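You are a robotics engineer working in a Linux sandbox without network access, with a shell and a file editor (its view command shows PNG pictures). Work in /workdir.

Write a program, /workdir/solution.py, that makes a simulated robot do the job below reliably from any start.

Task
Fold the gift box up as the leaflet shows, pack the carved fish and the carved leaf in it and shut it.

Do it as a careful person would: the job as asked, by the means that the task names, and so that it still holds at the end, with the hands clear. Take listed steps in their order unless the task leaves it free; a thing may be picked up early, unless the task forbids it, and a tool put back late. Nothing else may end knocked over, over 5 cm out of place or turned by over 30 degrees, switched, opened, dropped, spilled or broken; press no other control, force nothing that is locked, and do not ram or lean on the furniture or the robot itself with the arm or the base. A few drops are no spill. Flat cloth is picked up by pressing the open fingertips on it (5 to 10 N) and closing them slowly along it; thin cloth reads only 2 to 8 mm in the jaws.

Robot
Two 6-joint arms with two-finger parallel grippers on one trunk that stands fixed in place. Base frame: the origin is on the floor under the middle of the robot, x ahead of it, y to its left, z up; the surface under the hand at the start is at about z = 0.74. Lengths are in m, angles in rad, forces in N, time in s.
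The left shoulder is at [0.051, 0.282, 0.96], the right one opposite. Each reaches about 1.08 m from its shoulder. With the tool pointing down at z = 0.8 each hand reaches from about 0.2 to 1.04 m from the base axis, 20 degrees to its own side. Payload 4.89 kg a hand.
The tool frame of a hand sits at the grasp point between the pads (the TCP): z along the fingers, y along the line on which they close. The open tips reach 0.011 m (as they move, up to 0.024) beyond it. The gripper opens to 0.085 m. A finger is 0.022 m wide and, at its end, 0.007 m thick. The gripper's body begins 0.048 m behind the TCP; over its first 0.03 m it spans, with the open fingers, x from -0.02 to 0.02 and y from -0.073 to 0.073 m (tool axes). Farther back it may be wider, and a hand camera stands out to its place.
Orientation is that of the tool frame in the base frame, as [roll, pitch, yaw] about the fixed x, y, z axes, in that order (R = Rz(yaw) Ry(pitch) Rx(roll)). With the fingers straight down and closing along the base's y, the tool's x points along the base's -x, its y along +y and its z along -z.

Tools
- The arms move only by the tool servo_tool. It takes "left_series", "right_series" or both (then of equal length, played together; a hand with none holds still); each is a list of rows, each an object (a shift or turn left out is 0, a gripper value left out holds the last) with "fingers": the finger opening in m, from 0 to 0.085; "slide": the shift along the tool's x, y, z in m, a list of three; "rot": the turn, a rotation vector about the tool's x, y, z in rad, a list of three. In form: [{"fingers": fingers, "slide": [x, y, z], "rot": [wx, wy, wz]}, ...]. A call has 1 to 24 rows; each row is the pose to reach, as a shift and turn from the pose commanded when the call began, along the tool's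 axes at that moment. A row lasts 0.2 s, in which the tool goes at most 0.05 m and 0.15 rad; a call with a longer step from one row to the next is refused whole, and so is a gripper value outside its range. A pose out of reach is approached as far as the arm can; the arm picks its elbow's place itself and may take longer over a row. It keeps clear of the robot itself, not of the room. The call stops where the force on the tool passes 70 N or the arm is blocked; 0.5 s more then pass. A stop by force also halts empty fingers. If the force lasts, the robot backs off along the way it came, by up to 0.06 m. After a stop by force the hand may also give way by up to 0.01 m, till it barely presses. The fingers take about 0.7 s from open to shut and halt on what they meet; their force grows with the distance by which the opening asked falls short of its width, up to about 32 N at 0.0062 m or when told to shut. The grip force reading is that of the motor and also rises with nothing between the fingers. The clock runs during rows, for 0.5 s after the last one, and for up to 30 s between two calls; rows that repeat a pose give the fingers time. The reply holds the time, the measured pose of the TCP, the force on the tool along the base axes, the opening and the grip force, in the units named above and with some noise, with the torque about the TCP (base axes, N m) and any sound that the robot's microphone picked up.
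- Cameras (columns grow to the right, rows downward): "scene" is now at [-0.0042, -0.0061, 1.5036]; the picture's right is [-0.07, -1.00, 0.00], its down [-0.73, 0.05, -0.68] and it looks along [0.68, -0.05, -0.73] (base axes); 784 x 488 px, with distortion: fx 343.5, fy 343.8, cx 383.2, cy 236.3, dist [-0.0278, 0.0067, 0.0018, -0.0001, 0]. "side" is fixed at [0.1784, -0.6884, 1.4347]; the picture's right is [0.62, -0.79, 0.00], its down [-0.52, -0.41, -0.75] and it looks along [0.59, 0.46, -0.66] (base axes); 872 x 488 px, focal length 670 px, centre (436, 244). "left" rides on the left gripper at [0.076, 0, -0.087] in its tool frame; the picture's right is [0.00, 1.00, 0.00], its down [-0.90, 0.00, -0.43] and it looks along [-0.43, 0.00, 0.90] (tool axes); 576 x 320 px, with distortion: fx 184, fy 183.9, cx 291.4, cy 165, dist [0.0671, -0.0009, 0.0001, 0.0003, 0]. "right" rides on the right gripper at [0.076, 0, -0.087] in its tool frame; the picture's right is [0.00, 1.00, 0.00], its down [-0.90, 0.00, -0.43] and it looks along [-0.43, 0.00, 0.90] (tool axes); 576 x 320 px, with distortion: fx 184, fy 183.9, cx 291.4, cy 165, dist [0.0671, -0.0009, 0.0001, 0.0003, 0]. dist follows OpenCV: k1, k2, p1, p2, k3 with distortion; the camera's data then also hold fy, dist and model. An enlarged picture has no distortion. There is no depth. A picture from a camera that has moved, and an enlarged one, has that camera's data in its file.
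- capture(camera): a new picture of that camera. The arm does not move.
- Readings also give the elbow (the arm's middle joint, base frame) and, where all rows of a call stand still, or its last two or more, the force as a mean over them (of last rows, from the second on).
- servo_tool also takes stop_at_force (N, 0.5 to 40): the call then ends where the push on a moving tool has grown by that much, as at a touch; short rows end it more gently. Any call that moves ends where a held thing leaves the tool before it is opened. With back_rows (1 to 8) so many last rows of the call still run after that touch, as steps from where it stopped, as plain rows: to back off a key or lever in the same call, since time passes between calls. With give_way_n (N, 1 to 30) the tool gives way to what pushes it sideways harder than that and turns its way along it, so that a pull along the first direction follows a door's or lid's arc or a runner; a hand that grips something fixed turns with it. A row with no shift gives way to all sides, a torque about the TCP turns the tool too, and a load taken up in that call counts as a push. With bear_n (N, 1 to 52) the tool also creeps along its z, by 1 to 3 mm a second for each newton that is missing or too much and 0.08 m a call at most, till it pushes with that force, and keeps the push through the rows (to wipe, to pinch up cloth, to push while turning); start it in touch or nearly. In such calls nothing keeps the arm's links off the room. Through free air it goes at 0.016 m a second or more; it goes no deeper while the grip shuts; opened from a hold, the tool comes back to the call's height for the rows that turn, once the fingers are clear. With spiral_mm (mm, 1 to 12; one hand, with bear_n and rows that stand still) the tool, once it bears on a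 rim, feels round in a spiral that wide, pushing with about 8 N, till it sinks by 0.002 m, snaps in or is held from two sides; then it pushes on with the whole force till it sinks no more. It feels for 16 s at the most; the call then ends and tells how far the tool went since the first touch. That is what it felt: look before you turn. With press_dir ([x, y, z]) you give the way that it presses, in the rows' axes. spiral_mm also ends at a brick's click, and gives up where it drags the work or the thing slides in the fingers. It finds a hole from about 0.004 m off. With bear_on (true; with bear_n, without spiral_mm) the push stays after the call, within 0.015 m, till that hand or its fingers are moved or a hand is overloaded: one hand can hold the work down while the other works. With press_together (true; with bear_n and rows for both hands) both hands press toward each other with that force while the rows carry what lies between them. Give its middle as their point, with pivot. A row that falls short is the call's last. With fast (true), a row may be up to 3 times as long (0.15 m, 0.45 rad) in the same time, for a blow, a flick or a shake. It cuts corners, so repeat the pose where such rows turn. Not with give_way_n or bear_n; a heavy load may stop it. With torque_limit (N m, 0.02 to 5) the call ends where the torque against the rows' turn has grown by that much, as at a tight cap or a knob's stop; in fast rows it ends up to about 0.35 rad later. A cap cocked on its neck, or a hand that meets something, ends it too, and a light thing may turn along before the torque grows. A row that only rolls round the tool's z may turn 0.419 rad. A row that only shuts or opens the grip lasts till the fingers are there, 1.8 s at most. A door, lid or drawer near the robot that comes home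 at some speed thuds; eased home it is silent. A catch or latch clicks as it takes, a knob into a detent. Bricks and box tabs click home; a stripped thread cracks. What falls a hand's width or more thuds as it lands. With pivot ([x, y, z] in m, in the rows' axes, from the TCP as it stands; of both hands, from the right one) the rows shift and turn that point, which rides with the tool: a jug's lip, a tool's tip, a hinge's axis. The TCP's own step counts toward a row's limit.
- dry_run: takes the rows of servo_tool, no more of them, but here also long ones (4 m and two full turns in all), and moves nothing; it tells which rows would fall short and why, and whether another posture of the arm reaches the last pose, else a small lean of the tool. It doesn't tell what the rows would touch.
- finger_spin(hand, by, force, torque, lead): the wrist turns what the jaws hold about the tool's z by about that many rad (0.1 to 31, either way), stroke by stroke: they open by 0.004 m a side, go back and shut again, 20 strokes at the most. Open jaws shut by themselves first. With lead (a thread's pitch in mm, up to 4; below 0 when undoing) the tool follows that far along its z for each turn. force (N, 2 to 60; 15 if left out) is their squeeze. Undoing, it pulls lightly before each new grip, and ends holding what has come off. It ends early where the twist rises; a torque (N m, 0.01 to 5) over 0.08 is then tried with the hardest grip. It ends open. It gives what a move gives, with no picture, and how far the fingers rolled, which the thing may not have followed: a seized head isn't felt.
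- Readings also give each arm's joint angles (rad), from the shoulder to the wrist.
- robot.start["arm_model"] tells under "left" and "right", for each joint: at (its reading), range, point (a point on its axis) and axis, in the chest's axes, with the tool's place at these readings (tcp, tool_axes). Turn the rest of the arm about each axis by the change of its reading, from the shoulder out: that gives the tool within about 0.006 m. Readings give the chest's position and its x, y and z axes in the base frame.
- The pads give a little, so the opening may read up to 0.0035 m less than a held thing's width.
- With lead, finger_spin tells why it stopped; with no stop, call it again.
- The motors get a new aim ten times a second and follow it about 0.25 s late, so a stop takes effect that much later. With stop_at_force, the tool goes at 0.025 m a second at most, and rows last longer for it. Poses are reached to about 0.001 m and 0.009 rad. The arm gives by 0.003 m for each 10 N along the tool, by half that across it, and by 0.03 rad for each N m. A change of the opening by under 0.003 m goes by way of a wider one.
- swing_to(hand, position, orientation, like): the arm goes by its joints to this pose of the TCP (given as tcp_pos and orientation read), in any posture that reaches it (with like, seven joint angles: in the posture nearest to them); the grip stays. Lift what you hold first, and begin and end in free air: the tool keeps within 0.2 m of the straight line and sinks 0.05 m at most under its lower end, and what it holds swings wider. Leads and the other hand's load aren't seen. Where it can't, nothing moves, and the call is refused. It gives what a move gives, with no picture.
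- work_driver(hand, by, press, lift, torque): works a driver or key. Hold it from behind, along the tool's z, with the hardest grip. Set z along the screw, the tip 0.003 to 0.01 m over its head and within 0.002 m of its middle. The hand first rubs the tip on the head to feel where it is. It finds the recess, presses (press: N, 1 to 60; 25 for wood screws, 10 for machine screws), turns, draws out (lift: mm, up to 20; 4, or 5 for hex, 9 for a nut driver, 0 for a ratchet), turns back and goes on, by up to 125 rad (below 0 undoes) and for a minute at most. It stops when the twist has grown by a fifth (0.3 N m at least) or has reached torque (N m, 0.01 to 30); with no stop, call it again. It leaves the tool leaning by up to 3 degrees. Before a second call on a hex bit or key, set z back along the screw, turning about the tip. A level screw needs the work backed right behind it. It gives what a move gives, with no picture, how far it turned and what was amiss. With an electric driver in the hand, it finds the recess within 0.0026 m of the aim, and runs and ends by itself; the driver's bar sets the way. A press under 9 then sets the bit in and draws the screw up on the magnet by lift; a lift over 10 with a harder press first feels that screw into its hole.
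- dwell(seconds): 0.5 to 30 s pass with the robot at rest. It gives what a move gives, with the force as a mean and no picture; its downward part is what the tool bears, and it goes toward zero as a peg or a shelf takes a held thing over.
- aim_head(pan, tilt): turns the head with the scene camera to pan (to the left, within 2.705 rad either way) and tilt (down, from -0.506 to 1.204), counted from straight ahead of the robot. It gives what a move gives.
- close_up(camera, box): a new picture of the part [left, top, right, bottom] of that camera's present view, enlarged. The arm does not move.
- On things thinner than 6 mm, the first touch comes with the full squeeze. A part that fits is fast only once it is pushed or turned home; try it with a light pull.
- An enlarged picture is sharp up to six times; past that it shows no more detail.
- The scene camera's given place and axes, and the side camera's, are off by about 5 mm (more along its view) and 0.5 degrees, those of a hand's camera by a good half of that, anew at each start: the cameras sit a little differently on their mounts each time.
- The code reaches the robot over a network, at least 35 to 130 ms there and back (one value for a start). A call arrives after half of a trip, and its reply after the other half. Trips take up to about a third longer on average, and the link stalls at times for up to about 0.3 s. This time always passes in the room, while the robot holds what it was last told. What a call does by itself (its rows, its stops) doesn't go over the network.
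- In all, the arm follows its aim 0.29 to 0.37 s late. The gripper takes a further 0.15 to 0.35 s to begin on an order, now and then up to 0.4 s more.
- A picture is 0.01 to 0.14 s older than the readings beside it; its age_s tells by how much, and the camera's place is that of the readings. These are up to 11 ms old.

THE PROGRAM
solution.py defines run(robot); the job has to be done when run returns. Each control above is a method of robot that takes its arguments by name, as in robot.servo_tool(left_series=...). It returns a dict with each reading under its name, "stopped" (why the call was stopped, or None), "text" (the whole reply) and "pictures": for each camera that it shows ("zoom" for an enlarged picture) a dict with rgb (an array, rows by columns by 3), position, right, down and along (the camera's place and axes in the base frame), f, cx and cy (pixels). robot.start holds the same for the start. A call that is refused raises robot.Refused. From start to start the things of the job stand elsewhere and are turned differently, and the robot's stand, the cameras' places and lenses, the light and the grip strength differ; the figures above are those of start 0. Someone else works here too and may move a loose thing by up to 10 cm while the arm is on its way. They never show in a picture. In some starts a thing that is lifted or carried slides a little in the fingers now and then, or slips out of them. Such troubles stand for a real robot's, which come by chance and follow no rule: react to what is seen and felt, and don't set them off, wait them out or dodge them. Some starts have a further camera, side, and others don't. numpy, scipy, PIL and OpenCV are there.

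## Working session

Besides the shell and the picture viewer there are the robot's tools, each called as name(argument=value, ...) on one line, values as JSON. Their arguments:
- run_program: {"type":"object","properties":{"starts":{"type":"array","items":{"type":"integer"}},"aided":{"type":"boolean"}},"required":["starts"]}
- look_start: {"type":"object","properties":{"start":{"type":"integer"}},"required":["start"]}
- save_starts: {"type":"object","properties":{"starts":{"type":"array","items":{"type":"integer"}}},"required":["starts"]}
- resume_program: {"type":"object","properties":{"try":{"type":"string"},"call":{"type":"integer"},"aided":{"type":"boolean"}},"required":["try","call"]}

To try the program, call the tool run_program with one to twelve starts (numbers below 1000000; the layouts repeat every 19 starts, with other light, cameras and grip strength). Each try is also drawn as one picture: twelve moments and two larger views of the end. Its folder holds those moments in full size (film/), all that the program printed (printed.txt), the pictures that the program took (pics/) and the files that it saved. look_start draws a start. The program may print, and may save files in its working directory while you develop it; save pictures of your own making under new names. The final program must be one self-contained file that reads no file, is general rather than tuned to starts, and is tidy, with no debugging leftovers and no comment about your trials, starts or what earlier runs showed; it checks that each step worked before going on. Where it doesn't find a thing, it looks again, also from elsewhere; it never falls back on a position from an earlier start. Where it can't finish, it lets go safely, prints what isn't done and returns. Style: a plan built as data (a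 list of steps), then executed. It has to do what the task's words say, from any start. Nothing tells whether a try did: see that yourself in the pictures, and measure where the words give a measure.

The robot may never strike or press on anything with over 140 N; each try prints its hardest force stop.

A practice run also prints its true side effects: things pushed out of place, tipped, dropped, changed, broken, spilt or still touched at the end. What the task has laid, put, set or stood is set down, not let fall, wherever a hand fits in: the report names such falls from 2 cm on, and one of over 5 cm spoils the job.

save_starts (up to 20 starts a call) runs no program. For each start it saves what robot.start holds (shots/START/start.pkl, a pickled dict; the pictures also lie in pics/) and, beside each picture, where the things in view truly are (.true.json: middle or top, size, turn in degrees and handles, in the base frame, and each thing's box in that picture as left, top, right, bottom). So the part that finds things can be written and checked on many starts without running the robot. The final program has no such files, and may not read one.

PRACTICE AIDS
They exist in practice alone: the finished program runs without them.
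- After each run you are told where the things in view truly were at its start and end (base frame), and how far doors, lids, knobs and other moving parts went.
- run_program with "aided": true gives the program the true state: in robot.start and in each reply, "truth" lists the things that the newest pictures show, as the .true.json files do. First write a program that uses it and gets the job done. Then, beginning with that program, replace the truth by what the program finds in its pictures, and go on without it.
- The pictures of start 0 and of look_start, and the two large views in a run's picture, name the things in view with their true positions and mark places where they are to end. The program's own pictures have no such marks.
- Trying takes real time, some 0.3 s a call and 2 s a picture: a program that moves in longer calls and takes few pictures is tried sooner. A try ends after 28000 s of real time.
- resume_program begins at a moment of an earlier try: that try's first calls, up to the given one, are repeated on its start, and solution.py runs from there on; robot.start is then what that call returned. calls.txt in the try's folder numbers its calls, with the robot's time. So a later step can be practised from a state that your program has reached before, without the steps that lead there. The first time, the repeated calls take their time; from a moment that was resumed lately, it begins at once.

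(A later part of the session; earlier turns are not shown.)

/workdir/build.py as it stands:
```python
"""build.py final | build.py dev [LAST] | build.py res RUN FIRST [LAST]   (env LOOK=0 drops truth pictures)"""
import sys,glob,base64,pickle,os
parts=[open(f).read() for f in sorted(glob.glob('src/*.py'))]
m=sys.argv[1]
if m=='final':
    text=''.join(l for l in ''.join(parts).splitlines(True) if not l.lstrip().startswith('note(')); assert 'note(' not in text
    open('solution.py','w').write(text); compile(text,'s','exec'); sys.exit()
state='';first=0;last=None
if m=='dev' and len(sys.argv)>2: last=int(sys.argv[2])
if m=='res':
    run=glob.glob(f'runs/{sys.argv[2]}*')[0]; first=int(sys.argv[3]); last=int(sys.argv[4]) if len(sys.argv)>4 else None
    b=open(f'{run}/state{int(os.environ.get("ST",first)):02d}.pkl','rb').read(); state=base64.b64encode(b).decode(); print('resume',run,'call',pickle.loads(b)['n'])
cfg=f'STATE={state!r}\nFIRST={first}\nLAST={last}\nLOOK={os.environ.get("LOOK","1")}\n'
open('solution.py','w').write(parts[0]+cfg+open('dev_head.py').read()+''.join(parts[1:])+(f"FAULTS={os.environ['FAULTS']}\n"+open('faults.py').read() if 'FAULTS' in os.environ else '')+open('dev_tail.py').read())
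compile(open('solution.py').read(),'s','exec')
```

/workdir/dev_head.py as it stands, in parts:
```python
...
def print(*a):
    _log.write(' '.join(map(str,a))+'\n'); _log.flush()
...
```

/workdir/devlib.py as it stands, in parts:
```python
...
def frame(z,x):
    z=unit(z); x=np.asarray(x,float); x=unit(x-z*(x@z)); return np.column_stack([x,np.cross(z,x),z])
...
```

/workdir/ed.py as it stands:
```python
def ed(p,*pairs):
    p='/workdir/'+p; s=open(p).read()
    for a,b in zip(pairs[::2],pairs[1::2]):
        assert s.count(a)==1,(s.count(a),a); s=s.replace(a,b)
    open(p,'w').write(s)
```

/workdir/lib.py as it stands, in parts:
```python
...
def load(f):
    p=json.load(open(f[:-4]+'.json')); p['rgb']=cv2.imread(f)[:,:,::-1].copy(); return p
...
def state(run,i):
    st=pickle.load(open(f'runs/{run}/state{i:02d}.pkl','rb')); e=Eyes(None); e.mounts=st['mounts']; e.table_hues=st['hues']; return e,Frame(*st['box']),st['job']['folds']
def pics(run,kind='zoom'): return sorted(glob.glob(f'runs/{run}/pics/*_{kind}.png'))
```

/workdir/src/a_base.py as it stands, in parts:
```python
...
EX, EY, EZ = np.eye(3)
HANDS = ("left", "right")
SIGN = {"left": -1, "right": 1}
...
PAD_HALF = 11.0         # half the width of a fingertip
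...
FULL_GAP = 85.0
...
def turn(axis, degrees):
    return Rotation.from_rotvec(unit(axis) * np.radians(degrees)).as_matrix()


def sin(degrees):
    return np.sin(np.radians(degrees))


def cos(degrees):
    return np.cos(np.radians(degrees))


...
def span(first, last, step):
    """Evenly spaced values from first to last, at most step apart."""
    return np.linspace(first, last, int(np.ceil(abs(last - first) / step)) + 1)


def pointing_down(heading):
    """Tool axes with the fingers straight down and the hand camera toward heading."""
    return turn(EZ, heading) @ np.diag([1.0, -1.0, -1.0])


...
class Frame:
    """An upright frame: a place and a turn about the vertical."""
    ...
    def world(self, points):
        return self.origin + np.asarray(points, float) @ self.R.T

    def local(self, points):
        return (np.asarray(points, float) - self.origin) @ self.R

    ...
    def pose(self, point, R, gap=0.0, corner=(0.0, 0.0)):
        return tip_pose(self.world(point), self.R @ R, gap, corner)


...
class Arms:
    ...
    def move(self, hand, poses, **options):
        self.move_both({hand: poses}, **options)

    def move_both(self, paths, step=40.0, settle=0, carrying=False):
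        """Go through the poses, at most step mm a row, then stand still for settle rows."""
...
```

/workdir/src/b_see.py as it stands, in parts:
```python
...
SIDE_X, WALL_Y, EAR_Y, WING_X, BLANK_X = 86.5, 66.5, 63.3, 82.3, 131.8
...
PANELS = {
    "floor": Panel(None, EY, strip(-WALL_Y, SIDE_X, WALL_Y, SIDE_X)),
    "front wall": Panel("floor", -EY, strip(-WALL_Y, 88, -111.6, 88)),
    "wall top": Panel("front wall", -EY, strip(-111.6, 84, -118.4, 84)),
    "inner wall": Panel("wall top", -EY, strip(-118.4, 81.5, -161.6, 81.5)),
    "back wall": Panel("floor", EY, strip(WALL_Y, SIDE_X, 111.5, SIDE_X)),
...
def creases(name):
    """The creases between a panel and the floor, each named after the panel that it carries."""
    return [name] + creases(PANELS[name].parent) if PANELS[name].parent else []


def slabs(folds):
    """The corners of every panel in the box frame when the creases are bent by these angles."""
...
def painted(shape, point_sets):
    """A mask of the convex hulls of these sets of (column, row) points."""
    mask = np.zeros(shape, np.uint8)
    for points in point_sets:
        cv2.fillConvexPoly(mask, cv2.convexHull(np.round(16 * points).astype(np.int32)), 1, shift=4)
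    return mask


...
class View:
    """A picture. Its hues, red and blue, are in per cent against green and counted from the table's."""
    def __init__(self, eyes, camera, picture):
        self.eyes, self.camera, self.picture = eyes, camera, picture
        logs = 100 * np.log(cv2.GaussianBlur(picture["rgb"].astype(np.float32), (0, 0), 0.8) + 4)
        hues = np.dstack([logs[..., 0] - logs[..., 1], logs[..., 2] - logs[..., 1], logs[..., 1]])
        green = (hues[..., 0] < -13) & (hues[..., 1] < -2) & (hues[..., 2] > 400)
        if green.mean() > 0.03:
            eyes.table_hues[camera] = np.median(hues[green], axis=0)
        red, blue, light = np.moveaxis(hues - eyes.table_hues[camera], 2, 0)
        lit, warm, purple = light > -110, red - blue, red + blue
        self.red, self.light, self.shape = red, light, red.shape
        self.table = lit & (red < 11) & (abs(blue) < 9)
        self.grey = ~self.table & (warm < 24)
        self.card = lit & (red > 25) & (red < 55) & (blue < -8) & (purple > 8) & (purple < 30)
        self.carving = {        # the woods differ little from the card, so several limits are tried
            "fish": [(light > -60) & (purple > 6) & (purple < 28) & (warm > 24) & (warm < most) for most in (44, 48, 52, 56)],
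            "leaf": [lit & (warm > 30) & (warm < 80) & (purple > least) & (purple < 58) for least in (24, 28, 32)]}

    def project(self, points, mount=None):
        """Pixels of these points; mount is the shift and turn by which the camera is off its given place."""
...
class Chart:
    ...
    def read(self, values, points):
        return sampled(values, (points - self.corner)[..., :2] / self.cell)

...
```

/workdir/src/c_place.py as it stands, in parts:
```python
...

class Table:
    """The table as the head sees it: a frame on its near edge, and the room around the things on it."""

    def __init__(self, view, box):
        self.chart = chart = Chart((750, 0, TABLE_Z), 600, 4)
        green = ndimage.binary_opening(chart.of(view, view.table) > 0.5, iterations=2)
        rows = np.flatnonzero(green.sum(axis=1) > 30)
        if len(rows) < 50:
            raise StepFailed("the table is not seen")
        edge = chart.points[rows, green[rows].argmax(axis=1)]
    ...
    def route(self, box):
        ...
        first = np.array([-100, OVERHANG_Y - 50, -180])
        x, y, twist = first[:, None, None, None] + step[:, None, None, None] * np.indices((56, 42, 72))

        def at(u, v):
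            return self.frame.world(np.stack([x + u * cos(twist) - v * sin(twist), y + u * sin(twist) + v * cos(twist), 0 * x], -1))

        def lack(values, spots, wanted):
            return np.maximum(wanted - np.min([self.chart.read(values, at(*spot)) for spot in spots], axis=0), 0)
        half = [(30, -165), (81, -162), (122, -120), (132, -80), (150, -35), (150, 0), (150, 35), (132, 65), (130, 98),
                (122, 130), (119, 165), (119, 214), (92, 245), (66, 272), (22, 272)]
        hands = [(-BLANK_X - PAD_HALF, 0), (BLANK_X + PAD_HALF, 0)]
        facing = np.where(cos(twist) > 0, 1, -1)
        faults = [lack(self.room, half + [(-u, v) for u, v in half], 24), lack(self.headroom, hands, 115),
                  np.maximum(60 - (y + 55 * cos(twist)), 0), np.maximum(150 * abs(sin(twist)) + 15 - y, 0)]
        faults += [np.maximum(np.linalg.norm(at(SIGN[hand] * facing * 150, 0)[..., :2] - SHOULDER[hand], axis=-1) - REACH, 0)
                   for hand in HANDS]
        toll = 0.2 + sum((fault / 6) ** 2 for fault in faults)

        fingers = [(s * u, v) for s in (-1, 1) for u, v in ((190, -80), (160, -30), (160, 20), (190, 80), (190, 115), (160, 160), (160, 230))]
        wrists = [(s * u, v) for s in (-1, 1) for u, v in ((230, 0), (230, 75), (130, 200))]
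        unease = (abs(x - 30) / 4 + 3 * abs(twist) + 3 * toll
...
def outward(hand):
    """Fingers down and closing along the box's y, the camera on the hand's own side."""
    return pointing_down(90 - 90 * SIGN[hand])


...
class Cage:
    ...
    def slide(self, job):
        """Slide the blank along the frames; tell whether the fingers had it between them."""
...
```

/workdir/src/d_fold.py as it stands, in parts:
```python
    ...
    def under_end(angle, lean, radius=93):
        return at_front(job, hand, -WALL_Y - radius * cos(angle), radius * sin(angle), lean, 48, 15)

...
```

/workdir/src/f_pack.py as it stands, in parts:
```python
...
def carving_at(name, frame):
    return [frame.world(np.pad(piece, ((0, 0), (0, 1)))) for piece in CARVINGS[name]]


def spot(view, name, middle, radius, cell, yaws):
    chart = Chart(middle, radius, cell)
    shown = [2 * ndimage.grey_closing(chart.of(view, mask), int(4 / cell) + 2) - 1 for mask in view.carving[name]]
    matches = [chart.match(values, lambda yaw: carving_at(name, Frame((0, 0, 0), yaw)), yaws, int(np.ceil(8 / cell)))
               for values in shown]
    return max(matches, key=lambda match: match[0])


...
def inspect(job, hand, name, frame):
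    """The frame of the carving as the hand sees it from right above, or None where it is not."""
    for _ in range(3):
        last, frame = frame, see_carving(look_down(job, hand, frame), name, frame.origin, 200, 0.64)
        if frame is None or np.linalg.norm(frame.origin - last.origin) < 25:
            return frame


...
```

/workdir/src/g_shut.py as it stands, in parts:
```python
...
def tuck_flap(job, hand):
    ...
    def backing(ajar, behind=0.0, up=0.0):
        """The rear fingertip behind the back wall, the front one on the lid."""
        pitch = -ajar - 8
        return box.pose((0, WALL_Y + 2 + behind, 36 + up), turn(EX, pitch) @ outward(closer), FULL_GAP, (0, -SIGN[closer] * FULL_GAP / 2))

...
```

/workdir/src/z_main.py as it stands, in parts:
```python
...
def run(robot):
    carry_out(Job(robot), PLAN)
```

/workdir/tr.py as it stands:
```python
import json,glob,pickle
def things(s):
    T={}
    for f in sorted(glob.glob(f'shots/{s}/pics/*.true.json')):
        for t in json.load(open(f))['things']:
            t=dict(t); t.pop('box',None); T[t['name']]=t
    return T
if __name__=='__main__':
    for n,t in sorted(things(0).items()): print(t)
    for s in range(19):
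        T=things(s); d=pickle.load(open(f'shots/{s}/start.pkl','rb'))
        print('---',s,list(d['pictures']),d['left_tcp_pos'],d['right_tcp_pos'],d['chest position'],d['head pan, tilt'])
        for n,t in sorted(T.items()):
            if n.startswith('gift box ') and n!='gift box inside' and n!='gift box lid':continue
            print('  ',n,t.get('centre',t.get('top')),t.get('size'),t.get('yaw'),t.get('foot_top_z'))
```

```bash
cd /workdir && cat lib.py; cat t10.py; cat t9.py; ls runs/050_start1008/pics | grep left | grep png | tr '\n' ' '
```

```text
import glob,pickle,json,time
true_box=note=lambda *a,**k:0
exec(''.join(open(f).read() for f in sorted(glob.glob('src/*.py'))))
from tr import things
np.set_printoptions(precision=1,suppress=True,linewidth=200)
def load(f):
    p=json.load(open(f[:-4]+'.json')); p['rgb']=cv2.imread(f)[:,:,::-1].copy(); return p
def start(s): return pickle.load(open(f'shots/{s}/start.pkl','rb'))
def tbox(s):
    t=things(s)['gift box']; return Frame((1000*t['centre'][0],1000*t['centre'][1],740),t['yaw'])
def draw(view,box,folds,k=2):
    im=cv2.resize(view.picture['rgb'][:,:,::-1],None,fx=k,fy=k,interpolation=cv2.INTER_CUBIC)
    P,N=view.outline(box,folds)
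    for u in view.project(box.world(P)): cv2.circle(im,tuple(np.round(16*((u+.5)*k-.5)).astype(int).tolist()),16,(0,0,255),-1,cv2.LINE_AA,4)
    for u in view.edges(box,folds,3)[2]: cv2.circle(im,tuple(np.round(16*((u+.5)*k-.5)).astype(int).tolist()),12,(255,0,0),-1,cv2.LINE_AA,4)
    return im
def state(run,i):
    st=pickle.load(open(f'runs/{run}/state{i:02d}.pkl','rb')); e=Eyes(None); e.mounts=st['mounts']; e.table_hues=st['hues']; return e,Frame(*st['box']),st['job']['folds']
def pics(run,kind='zoom'): return sorted(glob.glob(f'runs/{run}/pics/*_{kind}.png'))
from lib import *
for s in range(19):
    st=start(s); e=Eyes(None); f=sorted(sum([glob.glob(f'runs/03[3-8]_start{k}/pics/002_scene.png') for k in range(s,1100,19)],[]))
    v=View(e,'scene',load(f[-1]) if f else st['pictures']['scene'])
    box=e.fit([v],e.search(v,{},np.array([720,-100,TABLE_Z]),500,range(0,360,5))[1],{},(6,3,2))[0]
    r=Table(v,box).route(box); print(s,len(f),r[-1].origin[:2].round(),round(wrap(r[-1].yaw)),end=' | ')
from lib import *
for run in sorted(glob.glob('runs/037*')):
    r=run[5:]; e,box,folds=state(r,18); v=View(e,'left',load(pics(r,'left')[-1])); a=v.agreement(box,folds)
    print(r,box.origin,round(box.yaw),[v.agreement(box,{**folds,'flap':f})-a for f in (15,25,40)])
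000_left.png 005_left.png 016_left.png 020_left.png 023_left.png 180_left.png 189_left.png 197_left.png 208_left.png 211_left.png 213_left.png 215_left.png 217_left.png 219_left.png 230_left.png 233_left.png 235_left.png 237_left.png 239_left.png 241_left.png 243_left.png 254_left.png 257_left.png 259_left.png 261_left.png 263_left.png 265_left.png 267_left.png 278_left.png 280_left.png 283_left.png 285_left.png 287_left.png 289_left.png 300_left.png 306_left.png 314_left.png 321_left.png 353_left.png 
```

```bash
cd /workdir && cat > t11.py <<'EOF'
from lib import *
r='050_start1008'; e,box,folds=state(r,13)
out=[]
for n in ('197','208'):
    p=load(f'runs/{r}/pics/{n}_left.png'); v=View(e,'left',p)
    c=v.project(box.world([(36,0,13)]))[0].astype(int); sl=np.s_[max(c[1]-70,0):c[1]+70,c[0]-90:c[0]+90]
    row=[p['rgb'][:,:,::-1][sl]]+[np.dstack([m[sl]*255]*3).astype(np.uint8) for m in v.carving['fish'][1:]]
    out.append(np.hstack(row))
cv2.imwrite('/tmp/a.png',cv2.resize(np.vstack(out),None,fx=2,fy=2,interpolation=cv2.INTER_CUBIC))
EOF
python3 t11.py
```

```text
(no output)
```

View /tmp/a.png

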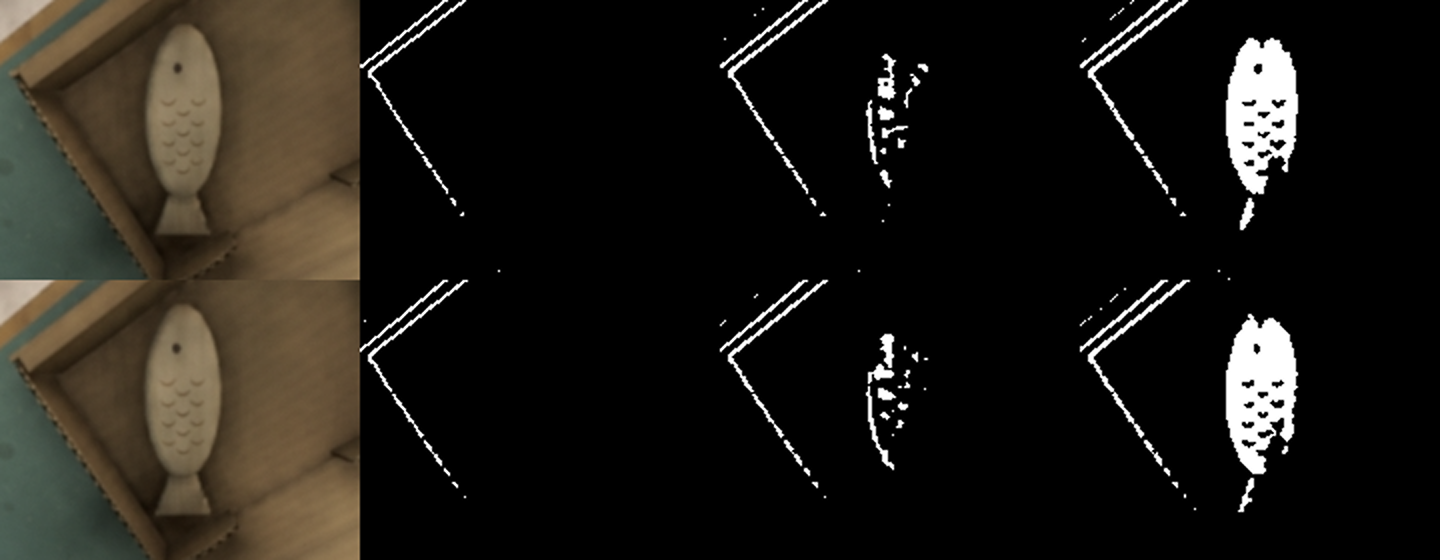

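```bash
cd /workdir && cat > t12.py <<'EOF'
from lib import *
import os
from multiprocessing import Pool
def hues(v):
    p=v.picture; logs = 100 * np.log(cv2.GaussianBlur(p["rgb"].astype(np.float32), (0, 0), 0.8) + 4)
    h = np.dstack([logs[..., 0] - logs[..., 1], logs[..., 2] - logs[..., 1], logs[..., 1]])-v.eyes.table_hues[v.camera]
    return h[...,0]-h[...,1],h[...,0]+h[...,1],h[...,2]
def one(run):
    r=run[5:]; o=[]
    if not os.path.exists(f'{run}/state15.pkl'): return o
    log=open(f'{run}/log.txt').read()
    for name in('fish','leaf'):
      for z in ('759','753'):
        m=re.findall(rf'see {name} (\S+) \[\s*(\S+)\s+(\S+)\s+{z}\.\s*\] (\S+)\n\S+ \S+ packed',log) or re.findall(rf'see {name} (\S+) \[\s*(\S+)\s+(\S+)\s+{z}\.\s*\] (\S+)',log)
        if not m: continue
        sc,x,y,yaw=map(float,m[0]); fr=Frame((x,y,int(z)),yaw)
        c=[f for f in pics(r,'left')[5:] if np.linalg.norm((P:=1000*np.array(json.load(open(f[:-4]+'.json'))['position']))[:2]-(x,y))<45 and P[2]>970]
        if not c: continue
        e,box,folds=state(r,15); v=View(e,'left',load(c[0])); w,pu,li=hues(v)
        ins=painted(v.shape,[v.project(p) for p in carving_at(name,fr)])>0
        i=ndimage.binary_erosion(ins,iterations=3); ring=ndimage.binary_dilation(ins,iterations=9)&~ndimage.binary_dilation(ins,iterations=4)
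        q=lambda a,m:'/'.join(f'{x:.0f}' for x in np.percentile(a[m],(10,90)))
        o.append((name,z,f'{r:14s} {sc} w {q(w,i)} p {q(pu,i)} l {q(li,i)} | w {q(w,ring)} p {q(pu,ring)} l {q(li,ring)}'))
    return o
runs={}
for r in sorted(glob.glob('runs/03[0-9]*')+glob.glob('runs/05*')):
    if os.path.exists(f'{r}/state15.pkl') and os.path.exists(f'{r}/state02.pkl'): runs[r.split('start')[1]]=r
with Pool(4) as p: res=sum(p.map(one,list(runs.values())),[])
for x in sorted(res): print(*x)
EOF
python3 t12.py
```

```text
fish 753 037_start13    0.93 w 42/49 p 18/21 l 2/32 | w 62/71 p 18/22 l -90/-27
fish 753 037_start19    0.93 w 45/51 p 17/20 l 8/40 | w 62/73 p 17/21 l -100/-21
fish 753 037_start27    0.94 w 44/49 p 18/20 l 4/31 | w 55/64 p 16/21 l -89/-30
fish 753 037_start28    0.94 w 43/49 p 17/20 l 1/25 | w 55/66 p 17/21 l -92/-28
fish 753 037_start29    0.92 w 41/50 p 18/21 l -4/40 | w 56/67 p 17/21 l -97/-20
fish 753 037_start33    0.94 w 41/48 p 19/22 l 10/37 | w 58/65 p 18/21 l -98/-17
fish 753 037_start34    0.92 w 41/49 p 17/21 l -21/21 | w 53/67 p 17/20 l -121/-36
fish 753 037_start35    0.94 w 44/49 p 17/20 l 4/31 | w 58/65 p 16/21 l -90/-26
fish 753 037_start36    0.92 w 39/47 p 17/20 l -10/27 | w 55/64 p 16/20 l -103/-28
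fish 753 050_start1008  0.63 w 52/58 p 19/22 l -17/19 | w 71/86 p 14/21 l -126/-49
fish 753 050_start1019  0.93 w 39/47 p 17/20 l -9/24 | w 57/64 p 17/20 l -96/-26
fish 753 050_start60    0.92 w 43/52 p 18/20 l -4/37 | w 60/78 p 13/21 l -114/-36
fish 753 050_start61    0.91 w 41/50 p 17/20 l -4/37 | w 58/66 p 17/20 l -87/-27
fish 753 050_start70    0.95 w 42/48 p 18/21 l 8/34 | w 57/65 p 17/21 l -86/-24
fish 759 037_start13    0.92 w 33/42 p 17/20 l 36/58 | w 1/5 p 30/32 l -36/17
fish 759 037_start19    0.93 w 39/45 p 19/22 l 38/54 | w -1/7 p 31/33 l -23/4
fish 759 037_start27    0.91 w 40/46 p 19/21 l 29/43 | w 0/3 p 30/32 l -50/-7
fish 759 037_start28    0.91 w 40/45 p 19/21 l 21/33 | w 1/3 p 30/32 l -39/-10
fish 759 037_start29    0.93 w 39/44 p 20/22 l 33/48 | w 0/5 p 30/33 l -22/2
fish 759 037_start33    0.92 w 40/45 p 20/22 l 32/43 | w -1/3 p 30/32 l -34/-4
fish 759 037_start34    0.93 w 35/43 p 17/19 l 21/40 | w -0/3 p 28/30 l -26/-5
fish 759 037_start35    0.91 w 39/44 p 18/20 l 36/52 | w -2/3 p 29/32 l -24/6
fish 759 037_start36    0.91 w 35/44 p 17/19 l 11/38 | w 0/4 p 28/30 l -50/-5
fish 759 037_start44    0.91 w 39/44 p 20/21 l 30/42 | w -1/4 p 30/32 l -32/-2
fish 759 050_start1008  0.9 w 34/45 p 19/21 l 29/53 | w 2/9 p 29/32 l -43/10
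fish 759 050_start1019  0.91 w 38/42 p 17/19 l 21/32 | w 0/5 p 28/30 l -43/-4
fish 759 050_start59    0.93 w 39/45 p 17/19 l 16/29 | w -1/3 p 28/30 l -43/-13
fish 759 050_start60    0.89 w 40/46 p 18/22 l 29/46 | w -0/5 p 30/32 l -35/-3
fish 759 050_start61    0.89 w 38/46 p 18/22 l 28/51 | w 1/3 p 30/33 l -34/-1
fish 759 050_start63    0.9 w 39/44 p 19/21 l 33/46 | w -0/5 p 30/32 l -35/-0
fish 759 050_start68    0.92 w 37/43 p 19/21 l 38/58 | w -1/3 p 30/32 l -20/10
fish 759 050_start70    0.89 w 40/45 p 19/21 l 22/35 | w -0/4 p 30/32 l -40/-9
leaf 753 037_start13    0.94 w 43/58 p 30/42 l -86/-25 | w 64/70 p 17/21 l -90/-46
leaf 753 037_start19    0.92 w 43/58 p 29/43 l -74/-15 | w 61/71 p 14/20 l -126/-32
leaf 753 037_start27    0.93 w 45/59 p 28/41 l -79/-21 | w 56/66 p 14/19 l -101/-38
leaf 753 037_start28    0.9 w 44/57 p 28/42 l -77/-20 | w 56/64 p 17/21 l -94/-44
leaf 753 037_start29    0.93 w 42/58 p 29/42 l -70/-13 | w 55/65 p 15/20 l -113/-33
leaf 753 037_start33    0.94 w 44/58 p 29/41 l -79/-18 | w 61/67 p 17/21 l -108/-40
leaf 753 037_start34    0.93 w 40/56 p 28/40 l -82/-29 | w 53/63 p 14/19 l -119/-42
leaf 753 037_start35    0.91 w 44/60 p 28/42 l -74/-19 | w 60/66 p 16/20 l -94/-42
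leaf 753 037_start36    0.94 w 41/56 p 26/38 l -82/-33 | w 56/71 p 13/18 l -123/-46
leaf 753 037_start44    0.91 w 43/59 p 28/42 l -85/-27 | w 56/67 p 16/20 l -90/-47
leaf 753 050_start1008  0.91 w 70/73 p 18/21 l -50/-28 | w 70/82 p 15/21 l -124/-23
leaf 753 050_start1019  0.93 w 40/58 p 26/39 l -83/-28 | w 57/71 p 11/19 l -155/-41
leaf 753 050_start59    0.92 w 42/57 p 28/40 l -89/-33 | w 58/65 p 16/19 l -99/-48
leaf 753 050_start60    0.92 w 40/57 p 29/41 l -86/-27 | w 60/75 p 14/20 l -113/-43
leaf 753 050_start61    0.92 w 42/57 p 28/41 l -72/-14 | w 58/67 p 15/20 l -107/-29
leaf 753 050_start63    0.93 w 43/59 p 28/41 l -87/-28 | w 56/69 p 15/20 l -100/-49
leaf 753 050_start68    0.94 w 38/56 p 28/40 l -78/-15 | w 57/72 p 14/19 l -112/-33
leaf 753 050_start70    0.9 w 43/58 p 28/41 l -77/-17 | w 59/66 p 17/21 l -86/-34
leaf 759 037_start13    0.94 w 41/57 p 28/41 l -61/-1 | w -0/3 p 30/32 l -41/8
leaf 759 037_start19    0.93 w 40/55 p 29/42 l -44/10 | w -2/2 p 30/33 l -22/2
leaf 759 037_start27    0.94 w 45/58 p 27/41 l -64/-13 | w -1/3 p 30/33 l -51/-14
leaf 759 037_start28    0.94 w 44/58 p 28/42 l -66/-17 | w -1/3 p 31/33 l -43/-21
leaf 759 037_start29    0.94 w 40/56 p 29/41 l -50/6 | w -2/2 p 30/33 l -25/-1
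leaf 759 037_start33    0.93 w 42/58 p 29/42 l -49/4 | w -2/1 p 30/33 l -27/-5
leaf 759 037_start34    0.93 w 37/55 p 27/40 l -54/2 | w -1/2 p 29/31 l -32/-8
leaf 759 037_start35    0.94 w 41/57 p 28/42 l -45/8 | w -2/1 p 30/33 l -20/7
leaf 759 037_start36    0.92 w 39/55 p 27/39 l -64/-10 | w -1/3 p 29/31 l -48/-6
leaf 759 037_start44    0.94 w 40/56 p 29/42 l -44/6 | w -2/1 p 31/33 l -23/1
leaf 759 050_start1008  0.93 w 38/57 p 29/43 l -54/1 | w 1/4 p 30/32 l -28/10
leaf 759 050_start1019  0.92 w 38/54 p 26/40 l -49/-3 | w -1/2 p 29/31 l -32/-5
leaf 759 050_start59    0.95 w 43/59 p 28/40 l -69/-13 | w -1/3 p 29/31 l -45/-18
leaf 759 050_start60    0.94 w 42/56 p 27/41 l -50/-2 | w -2/2 p 30/32 l -35/-9
leaf 759 050_start61    0.94 w 41/57 p 29/42 l -47/7 | w -2/3 p 31/33 l -33/2
leaf 759 050_start63    0.93 w 40/58 p 29/43 l -44/8 | w -2/1 p 31/33 l -26/-0
leaf 759 050_start68    0.94 w 37/54 p 28/40 l -45/10 | w -5/1 p 29/31 l -24/4
leaf 759 050_start70    0.93 w 42/57 p 28/41 l -61/-7 | w -2/2 p 30/32 l -40/-10
```

```bash
cd /workdir && grep -h "see fish\|see leaf" runs/04[0-7]*/log.txt | awk '{print $2,$3}' | sort | uniq -c | awk '{printf "%s:%s(%s) ",$2,$3,$1}'; echo; cat > /tmp/e.py <<'EOF'
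import sys; sys.path.insert(0,'/workdir')
from ed import ed
ed('src/b_see.py','''            "fish": [(light > -60) & (purple > 6) & (purple < 28) & (warm > 24) & (warm < most) for most in (44, 48, 52, 56)],''',
'''            "fish": [(light > -60) & (purple > 6) & (purple < 28) & (warm > most - 24) & (warm < most)
                     for most in (44, 48, 52, 56, 60, 64)],''')
EOF
python3 /tmp/e.py; cat > t11.py <<'EOF'
from lib import *
from multiprocessing import Pool
def one(a):
    r,f=a; e,box,folds=state(r,13)
    p=load(f); v=View(e,'left',p); P=1000*np.array(p['position']); mid=np.array([P[0],P[1],759])
    if P[2]<970: return ''
    o=f'{r} {f[-12:-9]}'
    for name in('fish','leaf'):
      for hide in (0,1):
        if hide:
            shown=painted(v.shape,[v.project(box.world(c)) for n,c in zip(PANELS,slabs(folds)) if 'lid' in creases(n)])==0
            v.carving[name]=[m&shown for m in v.carving[name]]
        rough=spot(v,name,mid,200,4,range(0,360,10))[1]
        sc,fr=spot(v,name,rough.origin,90,1.2,[rough.yaw+h+a for h in(0,180) for a in range(-10,11,2)])
        o+=f' | {name} {sc:.2f} {box.local(fr.origin)[:2].round()}'
    return o
r='050_start1008'
jobs=[(r,f) for f in pics(r,'left')[5:20]]+[(r,f) for r in('037_start34','037_start36','050_start63') for f in pics(r,'left')[5:11]]
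with Pool(4) as p: print('\n'.join(x for x in p.map(one,jobs) if x))
EOF
python3 t11.py
```

```text
fish:0.55(1) fish:0.58(3) fish:0.61(1) fish:0.63(2) fish:0.67(1) fish:0.68(2) fish:0.69(2) fish:0.71(2) fish:0.72(2) fish:0.78(2) fish:0.79(1) fish:0.80(2) fish:0.81(2) fish:0.82(2) fish:0.83(1) fish:0.89(3) fish:0.91(4) fish:0.92(2) fish:0.93(2) fish:0.94(8) fish:0.95(1) leaf:0.78(1) leaf:0.85(1) leaf:0.88(1) leaf:0.89(1) leaf:0.90(3) leaf:0.91(4) leaf:0.92(2) leaf:0.93(3) leaf:0.94(3) leaf:0.95(3) 
050_start1008 180 | fish 0.93 [-319.    7.] | fish 0.93 [-319.    7.] | leaf 0.91 [-235.   14.] | leaf 0.91 [-235.   14.]
050_start1008 197 | fish 0.91 [37.  0.] | fish 0.91 [37.  0.] | leaf 0.59 [ 113. -107.] | leaf 0.59 [ 113. -107.]
050_start1008 208 | fish 0.91 [36. -0.] | fish 0.91 [36. -0.] | leaf 0.57 [ 114. -110.] | leaf 0.57 [ 114. -110.]
050_start1008 211 | fish 0.48 [-678.  243.] | fish 0.48 [-678.  243.] | leaf 0.01 [-530.  360.] | leaf 0.01 [-530.  360.]
050_start1008 213 | fish 0.50 [-623.  274.] | fish 0.50 [-623.  274.] | leaf 0.07 [-507.  234.] | leaf 0.07 [-507.  234.]
050_start1008 215 | fish 0.91 [36. -0.] | fish 0.91 [36. -0.] | leaf 0.07 [117. 203.] | leaf -0.03 [ 107. -132.]
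050_start1008 217 | fish 0.02 [  11. -279.] | fish 0.02 [  11. -279.] | leaf 0.95 [-234.   15.] | leaf 0.95 [-234.   15.]
050_start1008 219 | fish 0.23 [-572.  396.] | fish 0.23 [-572.  396.] | leaf 0.04 [-426.  396.] | leaf 0.04 [-426.  396.]
050_start1008 230 | fish 0.91 [36.  1.] | fish 0.91 [36.  1.] | leaf 0.57 [ 103. -106.] | leaf 0.57 [ 103. -106.]
050_start1008 233 | fish 0.49 [-672.  241.] | fish 0.49 [-672.  241.] | leaf 0.00 [-542.  351.] | leaf 0.00 [-542.  351.]
050_start1008 235 | fish 0.50 [-628.  273.] | fish 0.50 [-628.  273.] | leaf 0.08 [-486.  263.] | leaf 0.08 [-486.  263.]
050_start1008 237 | fish 0.91 [36. -0.] | fish 0.91 [36. -0.] | leaf 0.05 [120. 200.] | leaf -0.03 [ 106. -129.]
050_start1008 239 | fish 0.59 [-58. 185.] | fish 0.02 [ 150. -131.] | leaf -0.03 [-33.  47.] | leaf -0.03 [-33.  47.]
050_start1008 241 | fish 0.46 [-42.  90.] | fish 0.59 [-37.  86.] | leaf 0.94 [-234.   15.] | leaf 0.94 [-234.   15.]
037_start34 187 | fish 0.95 [-303.   79.] | fish 0.95 [-303.   79.] | leaf 0.91 [-271.  157.] | leaf 0.91 [-271.  157.]
037_start34 203 | fish 0.92 [35. -2.] | fish 0.92 [35. -2.] | leaf -0.03 [ 135. -128.] | leaf -0.03 [ 135. -128.]
037_start34 209 | fish 0.02 [  34. -149.] | fish 0.02 [  34. -149.] | leaf 0.94 [-271.  157.] | leaf 0.94 [-271.  157.]
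037_start34 225 | fish 0.87 [33. -3.] | fish 0.87 [33. -3.] | leaf 0.93 [-40.   1.] | leaf 0.93 [-40.   1.]
037_start36 192 | fish 0.94 [-327.  222.] | fish 0.94 [-327.  222.] | leaf 0.93 [-255.  267.] | leaf 0.93 [-255.  267.]
037_start36 209 | fish 0.93 [35.  0.] | fish 0.93 [35.  0.] | leaf -0.03 [ 139. -125.] | leaf -0.03 [ 139. -125.]
037_start36 214 | fish 0.02 [ 54. -56.] | fish 0.02 [ 54. -56.] | leaf 0.92 [-256.  267.] | leaf 0.92 [-256.  267.]
050_start63 177 | fish 0.95 [-248.    1.] | fish 0.95 [-248.    1.] | leaf 0.94 [-333.    9.] | leaf 0.94 [-333.    9.]
050_start63 193 | fish 0.93 [34. 10.] | fish 0.93 [34. 10.] | leaf 0.03 [191.  82.] | leaf 0.03 [191.  82.]
050_start63 199 | fish 0.02 [ -46. -300.] | fish 0.02 [ -46. -300.] | leaf 0.94 [-331.    9.] | leaf 0.94 [-331.    9.]
050_start63 216 | fish 0.49 [-61. 102.] | fish 0.42 [-64.  85.] | leaf 0.94 [-272.  -11.] | leaf 0.94 [-272.  -11.]
```

```bash
cd /workdir && grep -l "left the tool" runs/0[3-5]*/log.txt | wc -l; grep -h -B1 "left the tool" runs/03[3-7]*/log.txt runs/050*/log.txt | cut -c1-140 | grep -v "^--" | grep -v "left the tool" | awk '{print $3,$4}' | sort | uniq -c | sort -rn | head; python3 - <<'EOF'
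import sys; sys.path.insert(0,'/workdir')
from ed import ed
ed('src/f_pack.py','frame.origin, 200, 0.64)','frame.origin, 200, 0.66)')
EOF
python3 build.py final; awk 'length>125{print FILENAME": "FNR": "length": "$0}' solution.py; python3 - <<'EOF'
import ast,re
s=open('/workdir/solution.py').read(); t=ast.parse(s)
for f in ast.walk(t):
    if isinstance(f,ast.FunctionDef):
        st={n.id for n in ast.walk(f) if isinstance(n,ast.Name) and isinstance(n.ctx,ast.Store)}|{a.arg for a in f.args.args}
        ld={n.id for n in ast.walk(f) if isinstance(n,ast.Name) and isinstance(n.ctx,ast.Load)}
        if st-ld-{'_','self'}: print(f.name,st-ld-{'_','self'})
for w in set(re.findall(r'^(?:\s*def |class )?([A-Za-z_]\w*)',s,re.M)):
    if len(re.findall(rf'\b{w}\b',s))==1: print('once',w)
print(len(s.splitlines()))
EOF
```

```text
26
     24 == 7
      6 == 3
      2 == 5
      1 gripped 9.0:
      1 failed: l
solution.py: 444: 126:             return np.concatenate([miss / np.sqrt(1 + (miss / scale) ** 2) ** 0.9, (values[:3] - guess) / 30, 2 * values[3:]])
solution.py: 489: 132:             return self.frame.world(np.stack([x + u * cos(twist) - v * sin(twist), y + u * sin(twist) + v * cos(twist), 0 * x], -1))
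solution.py: 503: 142:         fingers = [(s * u, v) for s in (-1, 1) for u, v in ((190, -80), (160, -30), (160, 20), (190, 80), (190, 115), (160, 160), (160, 230))]
solution.py: 588: 128:         return {hand: frame.pose((SIGN[hand] * self.facing * (x + PAD_HALF), self.y, z), pointing_down(self.heading[hand]), gap)
solution.py: 621: 128:         if (rough.facing, rough.heading) != (cage.facing, cage.heading) or not cage.slide(job) or len(cage.frames) < len(route):
solution.py: 625: 140:             arms.move_both({hand: [job.box.pose((SIGN[hand] * 150, 0, 120), pointing_down(-90 - swing * cos(cage.heading[hand])), FULL_GAP)]
solution.py: 754: 126:     arms.move(hand, [under_end(a, 30) for a in span(0, 20, 5)] + [under_end(20, k) for k in span(24, 0, 8)], step=9, settle=2)
solution.py: 1217: 128:     states = [{**job.folds, "back wall": back, "lid": lid, "left wing": wing, "right wing": wing} for back, lid, wing in states]
solution.py: 1284: 138:         return box.pose((0, WALL_Y + 2 + behind, 36 + up), turn(EX, pitch) @ outward(closer), FULL_GAP, (0, -SIGN[closer] * FULL_GAP / 2))
once Lengths
1387
```

```bash
cd /workdir && cat > /tmp/e.py <<'EOF'
import sys; sys.path.insert(0,'/workdir')
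from ed import ed
ed('src/b_see.py',
'''            return np.concatenate([miss / np.sqrt(1 + (miss / scale) ** 2) ** 0.9, (values[:3] - guess) / 30, 2 * values[3:]])''',
'''            softened = miss / (1 + (miss / scale) ** 2) ** 0.45
            return np.concatenate([softened, (values[:3] - guess) / 30, 2 * values[3:]])''')
ed('src/c_place.py',
'''            return self.frame.world(np.stack([x + u * cos(twist) - v * sin(twist), y + u * sin(twist) + v * cos(twist), 0 * x], -1))''',
'''            across, ahead = x + u * cos(twist) - v * sin(twist), y + u * sin(twist) + v * cos(twist)
            return self.frame.world(np.stack([across, ahead, 0 * x], -1))''',
'''        fingers = [(s * u, v) for s in (-1, 1) for u, v in ((190, -80), (160, -30), (160, 20), (190, 80), (190, 115), (160, 160), (160, 230))]
        wrists = [(s * u, v) for s in (-1, 1) for u, v in ((230, 0), (230, 75), (130, 200))]
''',
'''        fingers = mirrored([(190, -80), (160, -30), (160, 20), (190, 80), (190, 115), (160, 160), (160, 230)])
        wrists = mirrored([(230, 0), (230, 75), (130, 200)])
''',
'''        half = [(30, -165), (81, -162), (122, -120), (132, -80), (150, -35), (150, 0), (150, 35), (132, 65), (130, 98),
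                (122, 130), (119, 165), (119, 214), (92, 245), (66, 272), (22, 272)]
        hands = [(-BLANK_X - PAD_HALF, 0), (BLANK_X + PAD_HALF, 0)]
''',
'''        outline = mirrored([(30, -165), (81, -162), (122, -120), (132, -80), (150, -35), (150, 0), (150, 35), (132, 65),
                            (130, 98), (122, 130), (119, 165), (119, 214), (92, 245), (66, 272), (22, 272)])
        hands = mirrored([(BLANK_X + PAD_HALF, 0)])
''',
'half + [(-u, v) for u, v in half], 24)','outline, 24)',
'''class Table:
''','''def mirrored(spots):
    return [(s * u, v) for s in (-1, 1) for u, v in spots]


class Table:
''',
'''        return {hand: frame.pose((SIGN[hand] * self.facing * (x + PAD_HALF), self.y, z), pointing_down(self.heading[hand]), gap)
                for hand in HANDS}''',
'''        return {hand: frame.pose((s * self.facing * (x + PAD_HALF), self.y, z), pointing_down(self.heading[hand]), gap)
                for hand, s in SIGN.items()}''',
'''        if (rough.facing, rough.heading) != (cage.facing, cage.heading) or not cage.slide(job) or len(cage.frames) < len(route):
''','''        in_place = (rough.facing, rough.heading) == (cage.facing, cage.heading)
        if not (in_place and cage.slide(job) and len(cage.frames) == len(route)):
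''',
'''            arms.move_both({hand: [job.box.pose((SIGN[hand] * 150, 0, 120), pointing_down(-90 - swing * cos(cage.heading[hand])), FULL_GAP)]
                            for hand in HANDS}, settle=1)''',
'''            headings = {hand: -90 - swing * cos(heading) for hand, heading in cage.heading.items()}
            arms.move_both({hand: [job.box.pose((SIGN[hand] * 150, 0, 120), pointing_down(heading), FULL_GAP)]
                            for hand, heading in headings.items()}, settle=1)''')
ed('src/d_fold.py',
'''    arms.move(hand, [under_end(a, 30) for a in span(0, 20, 5)] + [under_end(20, k) for k in span(24, 0, 8)], step=9, settle=2)''',
'''    lifting = [under_end(a, 30) for a in span(0, 20, 5)] + [under_end(20, lean) for lean in span(24, 0, 8)]
    arms.move(hand, lifting, step=9, settle=2)''')
ed('src/g_shut.py',
'''"right wing": wing} for back, lid, wing in states]''','''"right wing": wing}
              for back, lid, wing in states]''',
'''        pitch = -ajar - 8
        return box.pose((0, WALL_Y + 2 + behind, 36 + up), turn(EX, pitch) @ outward(closer), FULL_GAP, (0, -SIGN[closer] * FULL_GAP / 2))''',
'''        R = turn(EX, -ajar - 8) @ outward(closer)
        return box.pose((0, WALL_Y + 2 + behind, 36 + up), R, FULL_GAP, (0, -SIGN[closer] * FULL_GAP / 2))''')
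EOF
python3 /tmp/e.py; python3 build.py final; for d in runs/03[0-7]* runs/050*; do n=$(grep -c "\] down: l.* r tip" $d/log.txt); m=$(grep -c "survey" $d/log.txt); [ "$m" -gt 2 ] && echo $d $n $m; done
```

```text
runs/033_start0 2 3
runs/034_start12 2 3
runs/037_start19 2 3
runs/037_start36 2 3
runs/050_start1019 2 3
```

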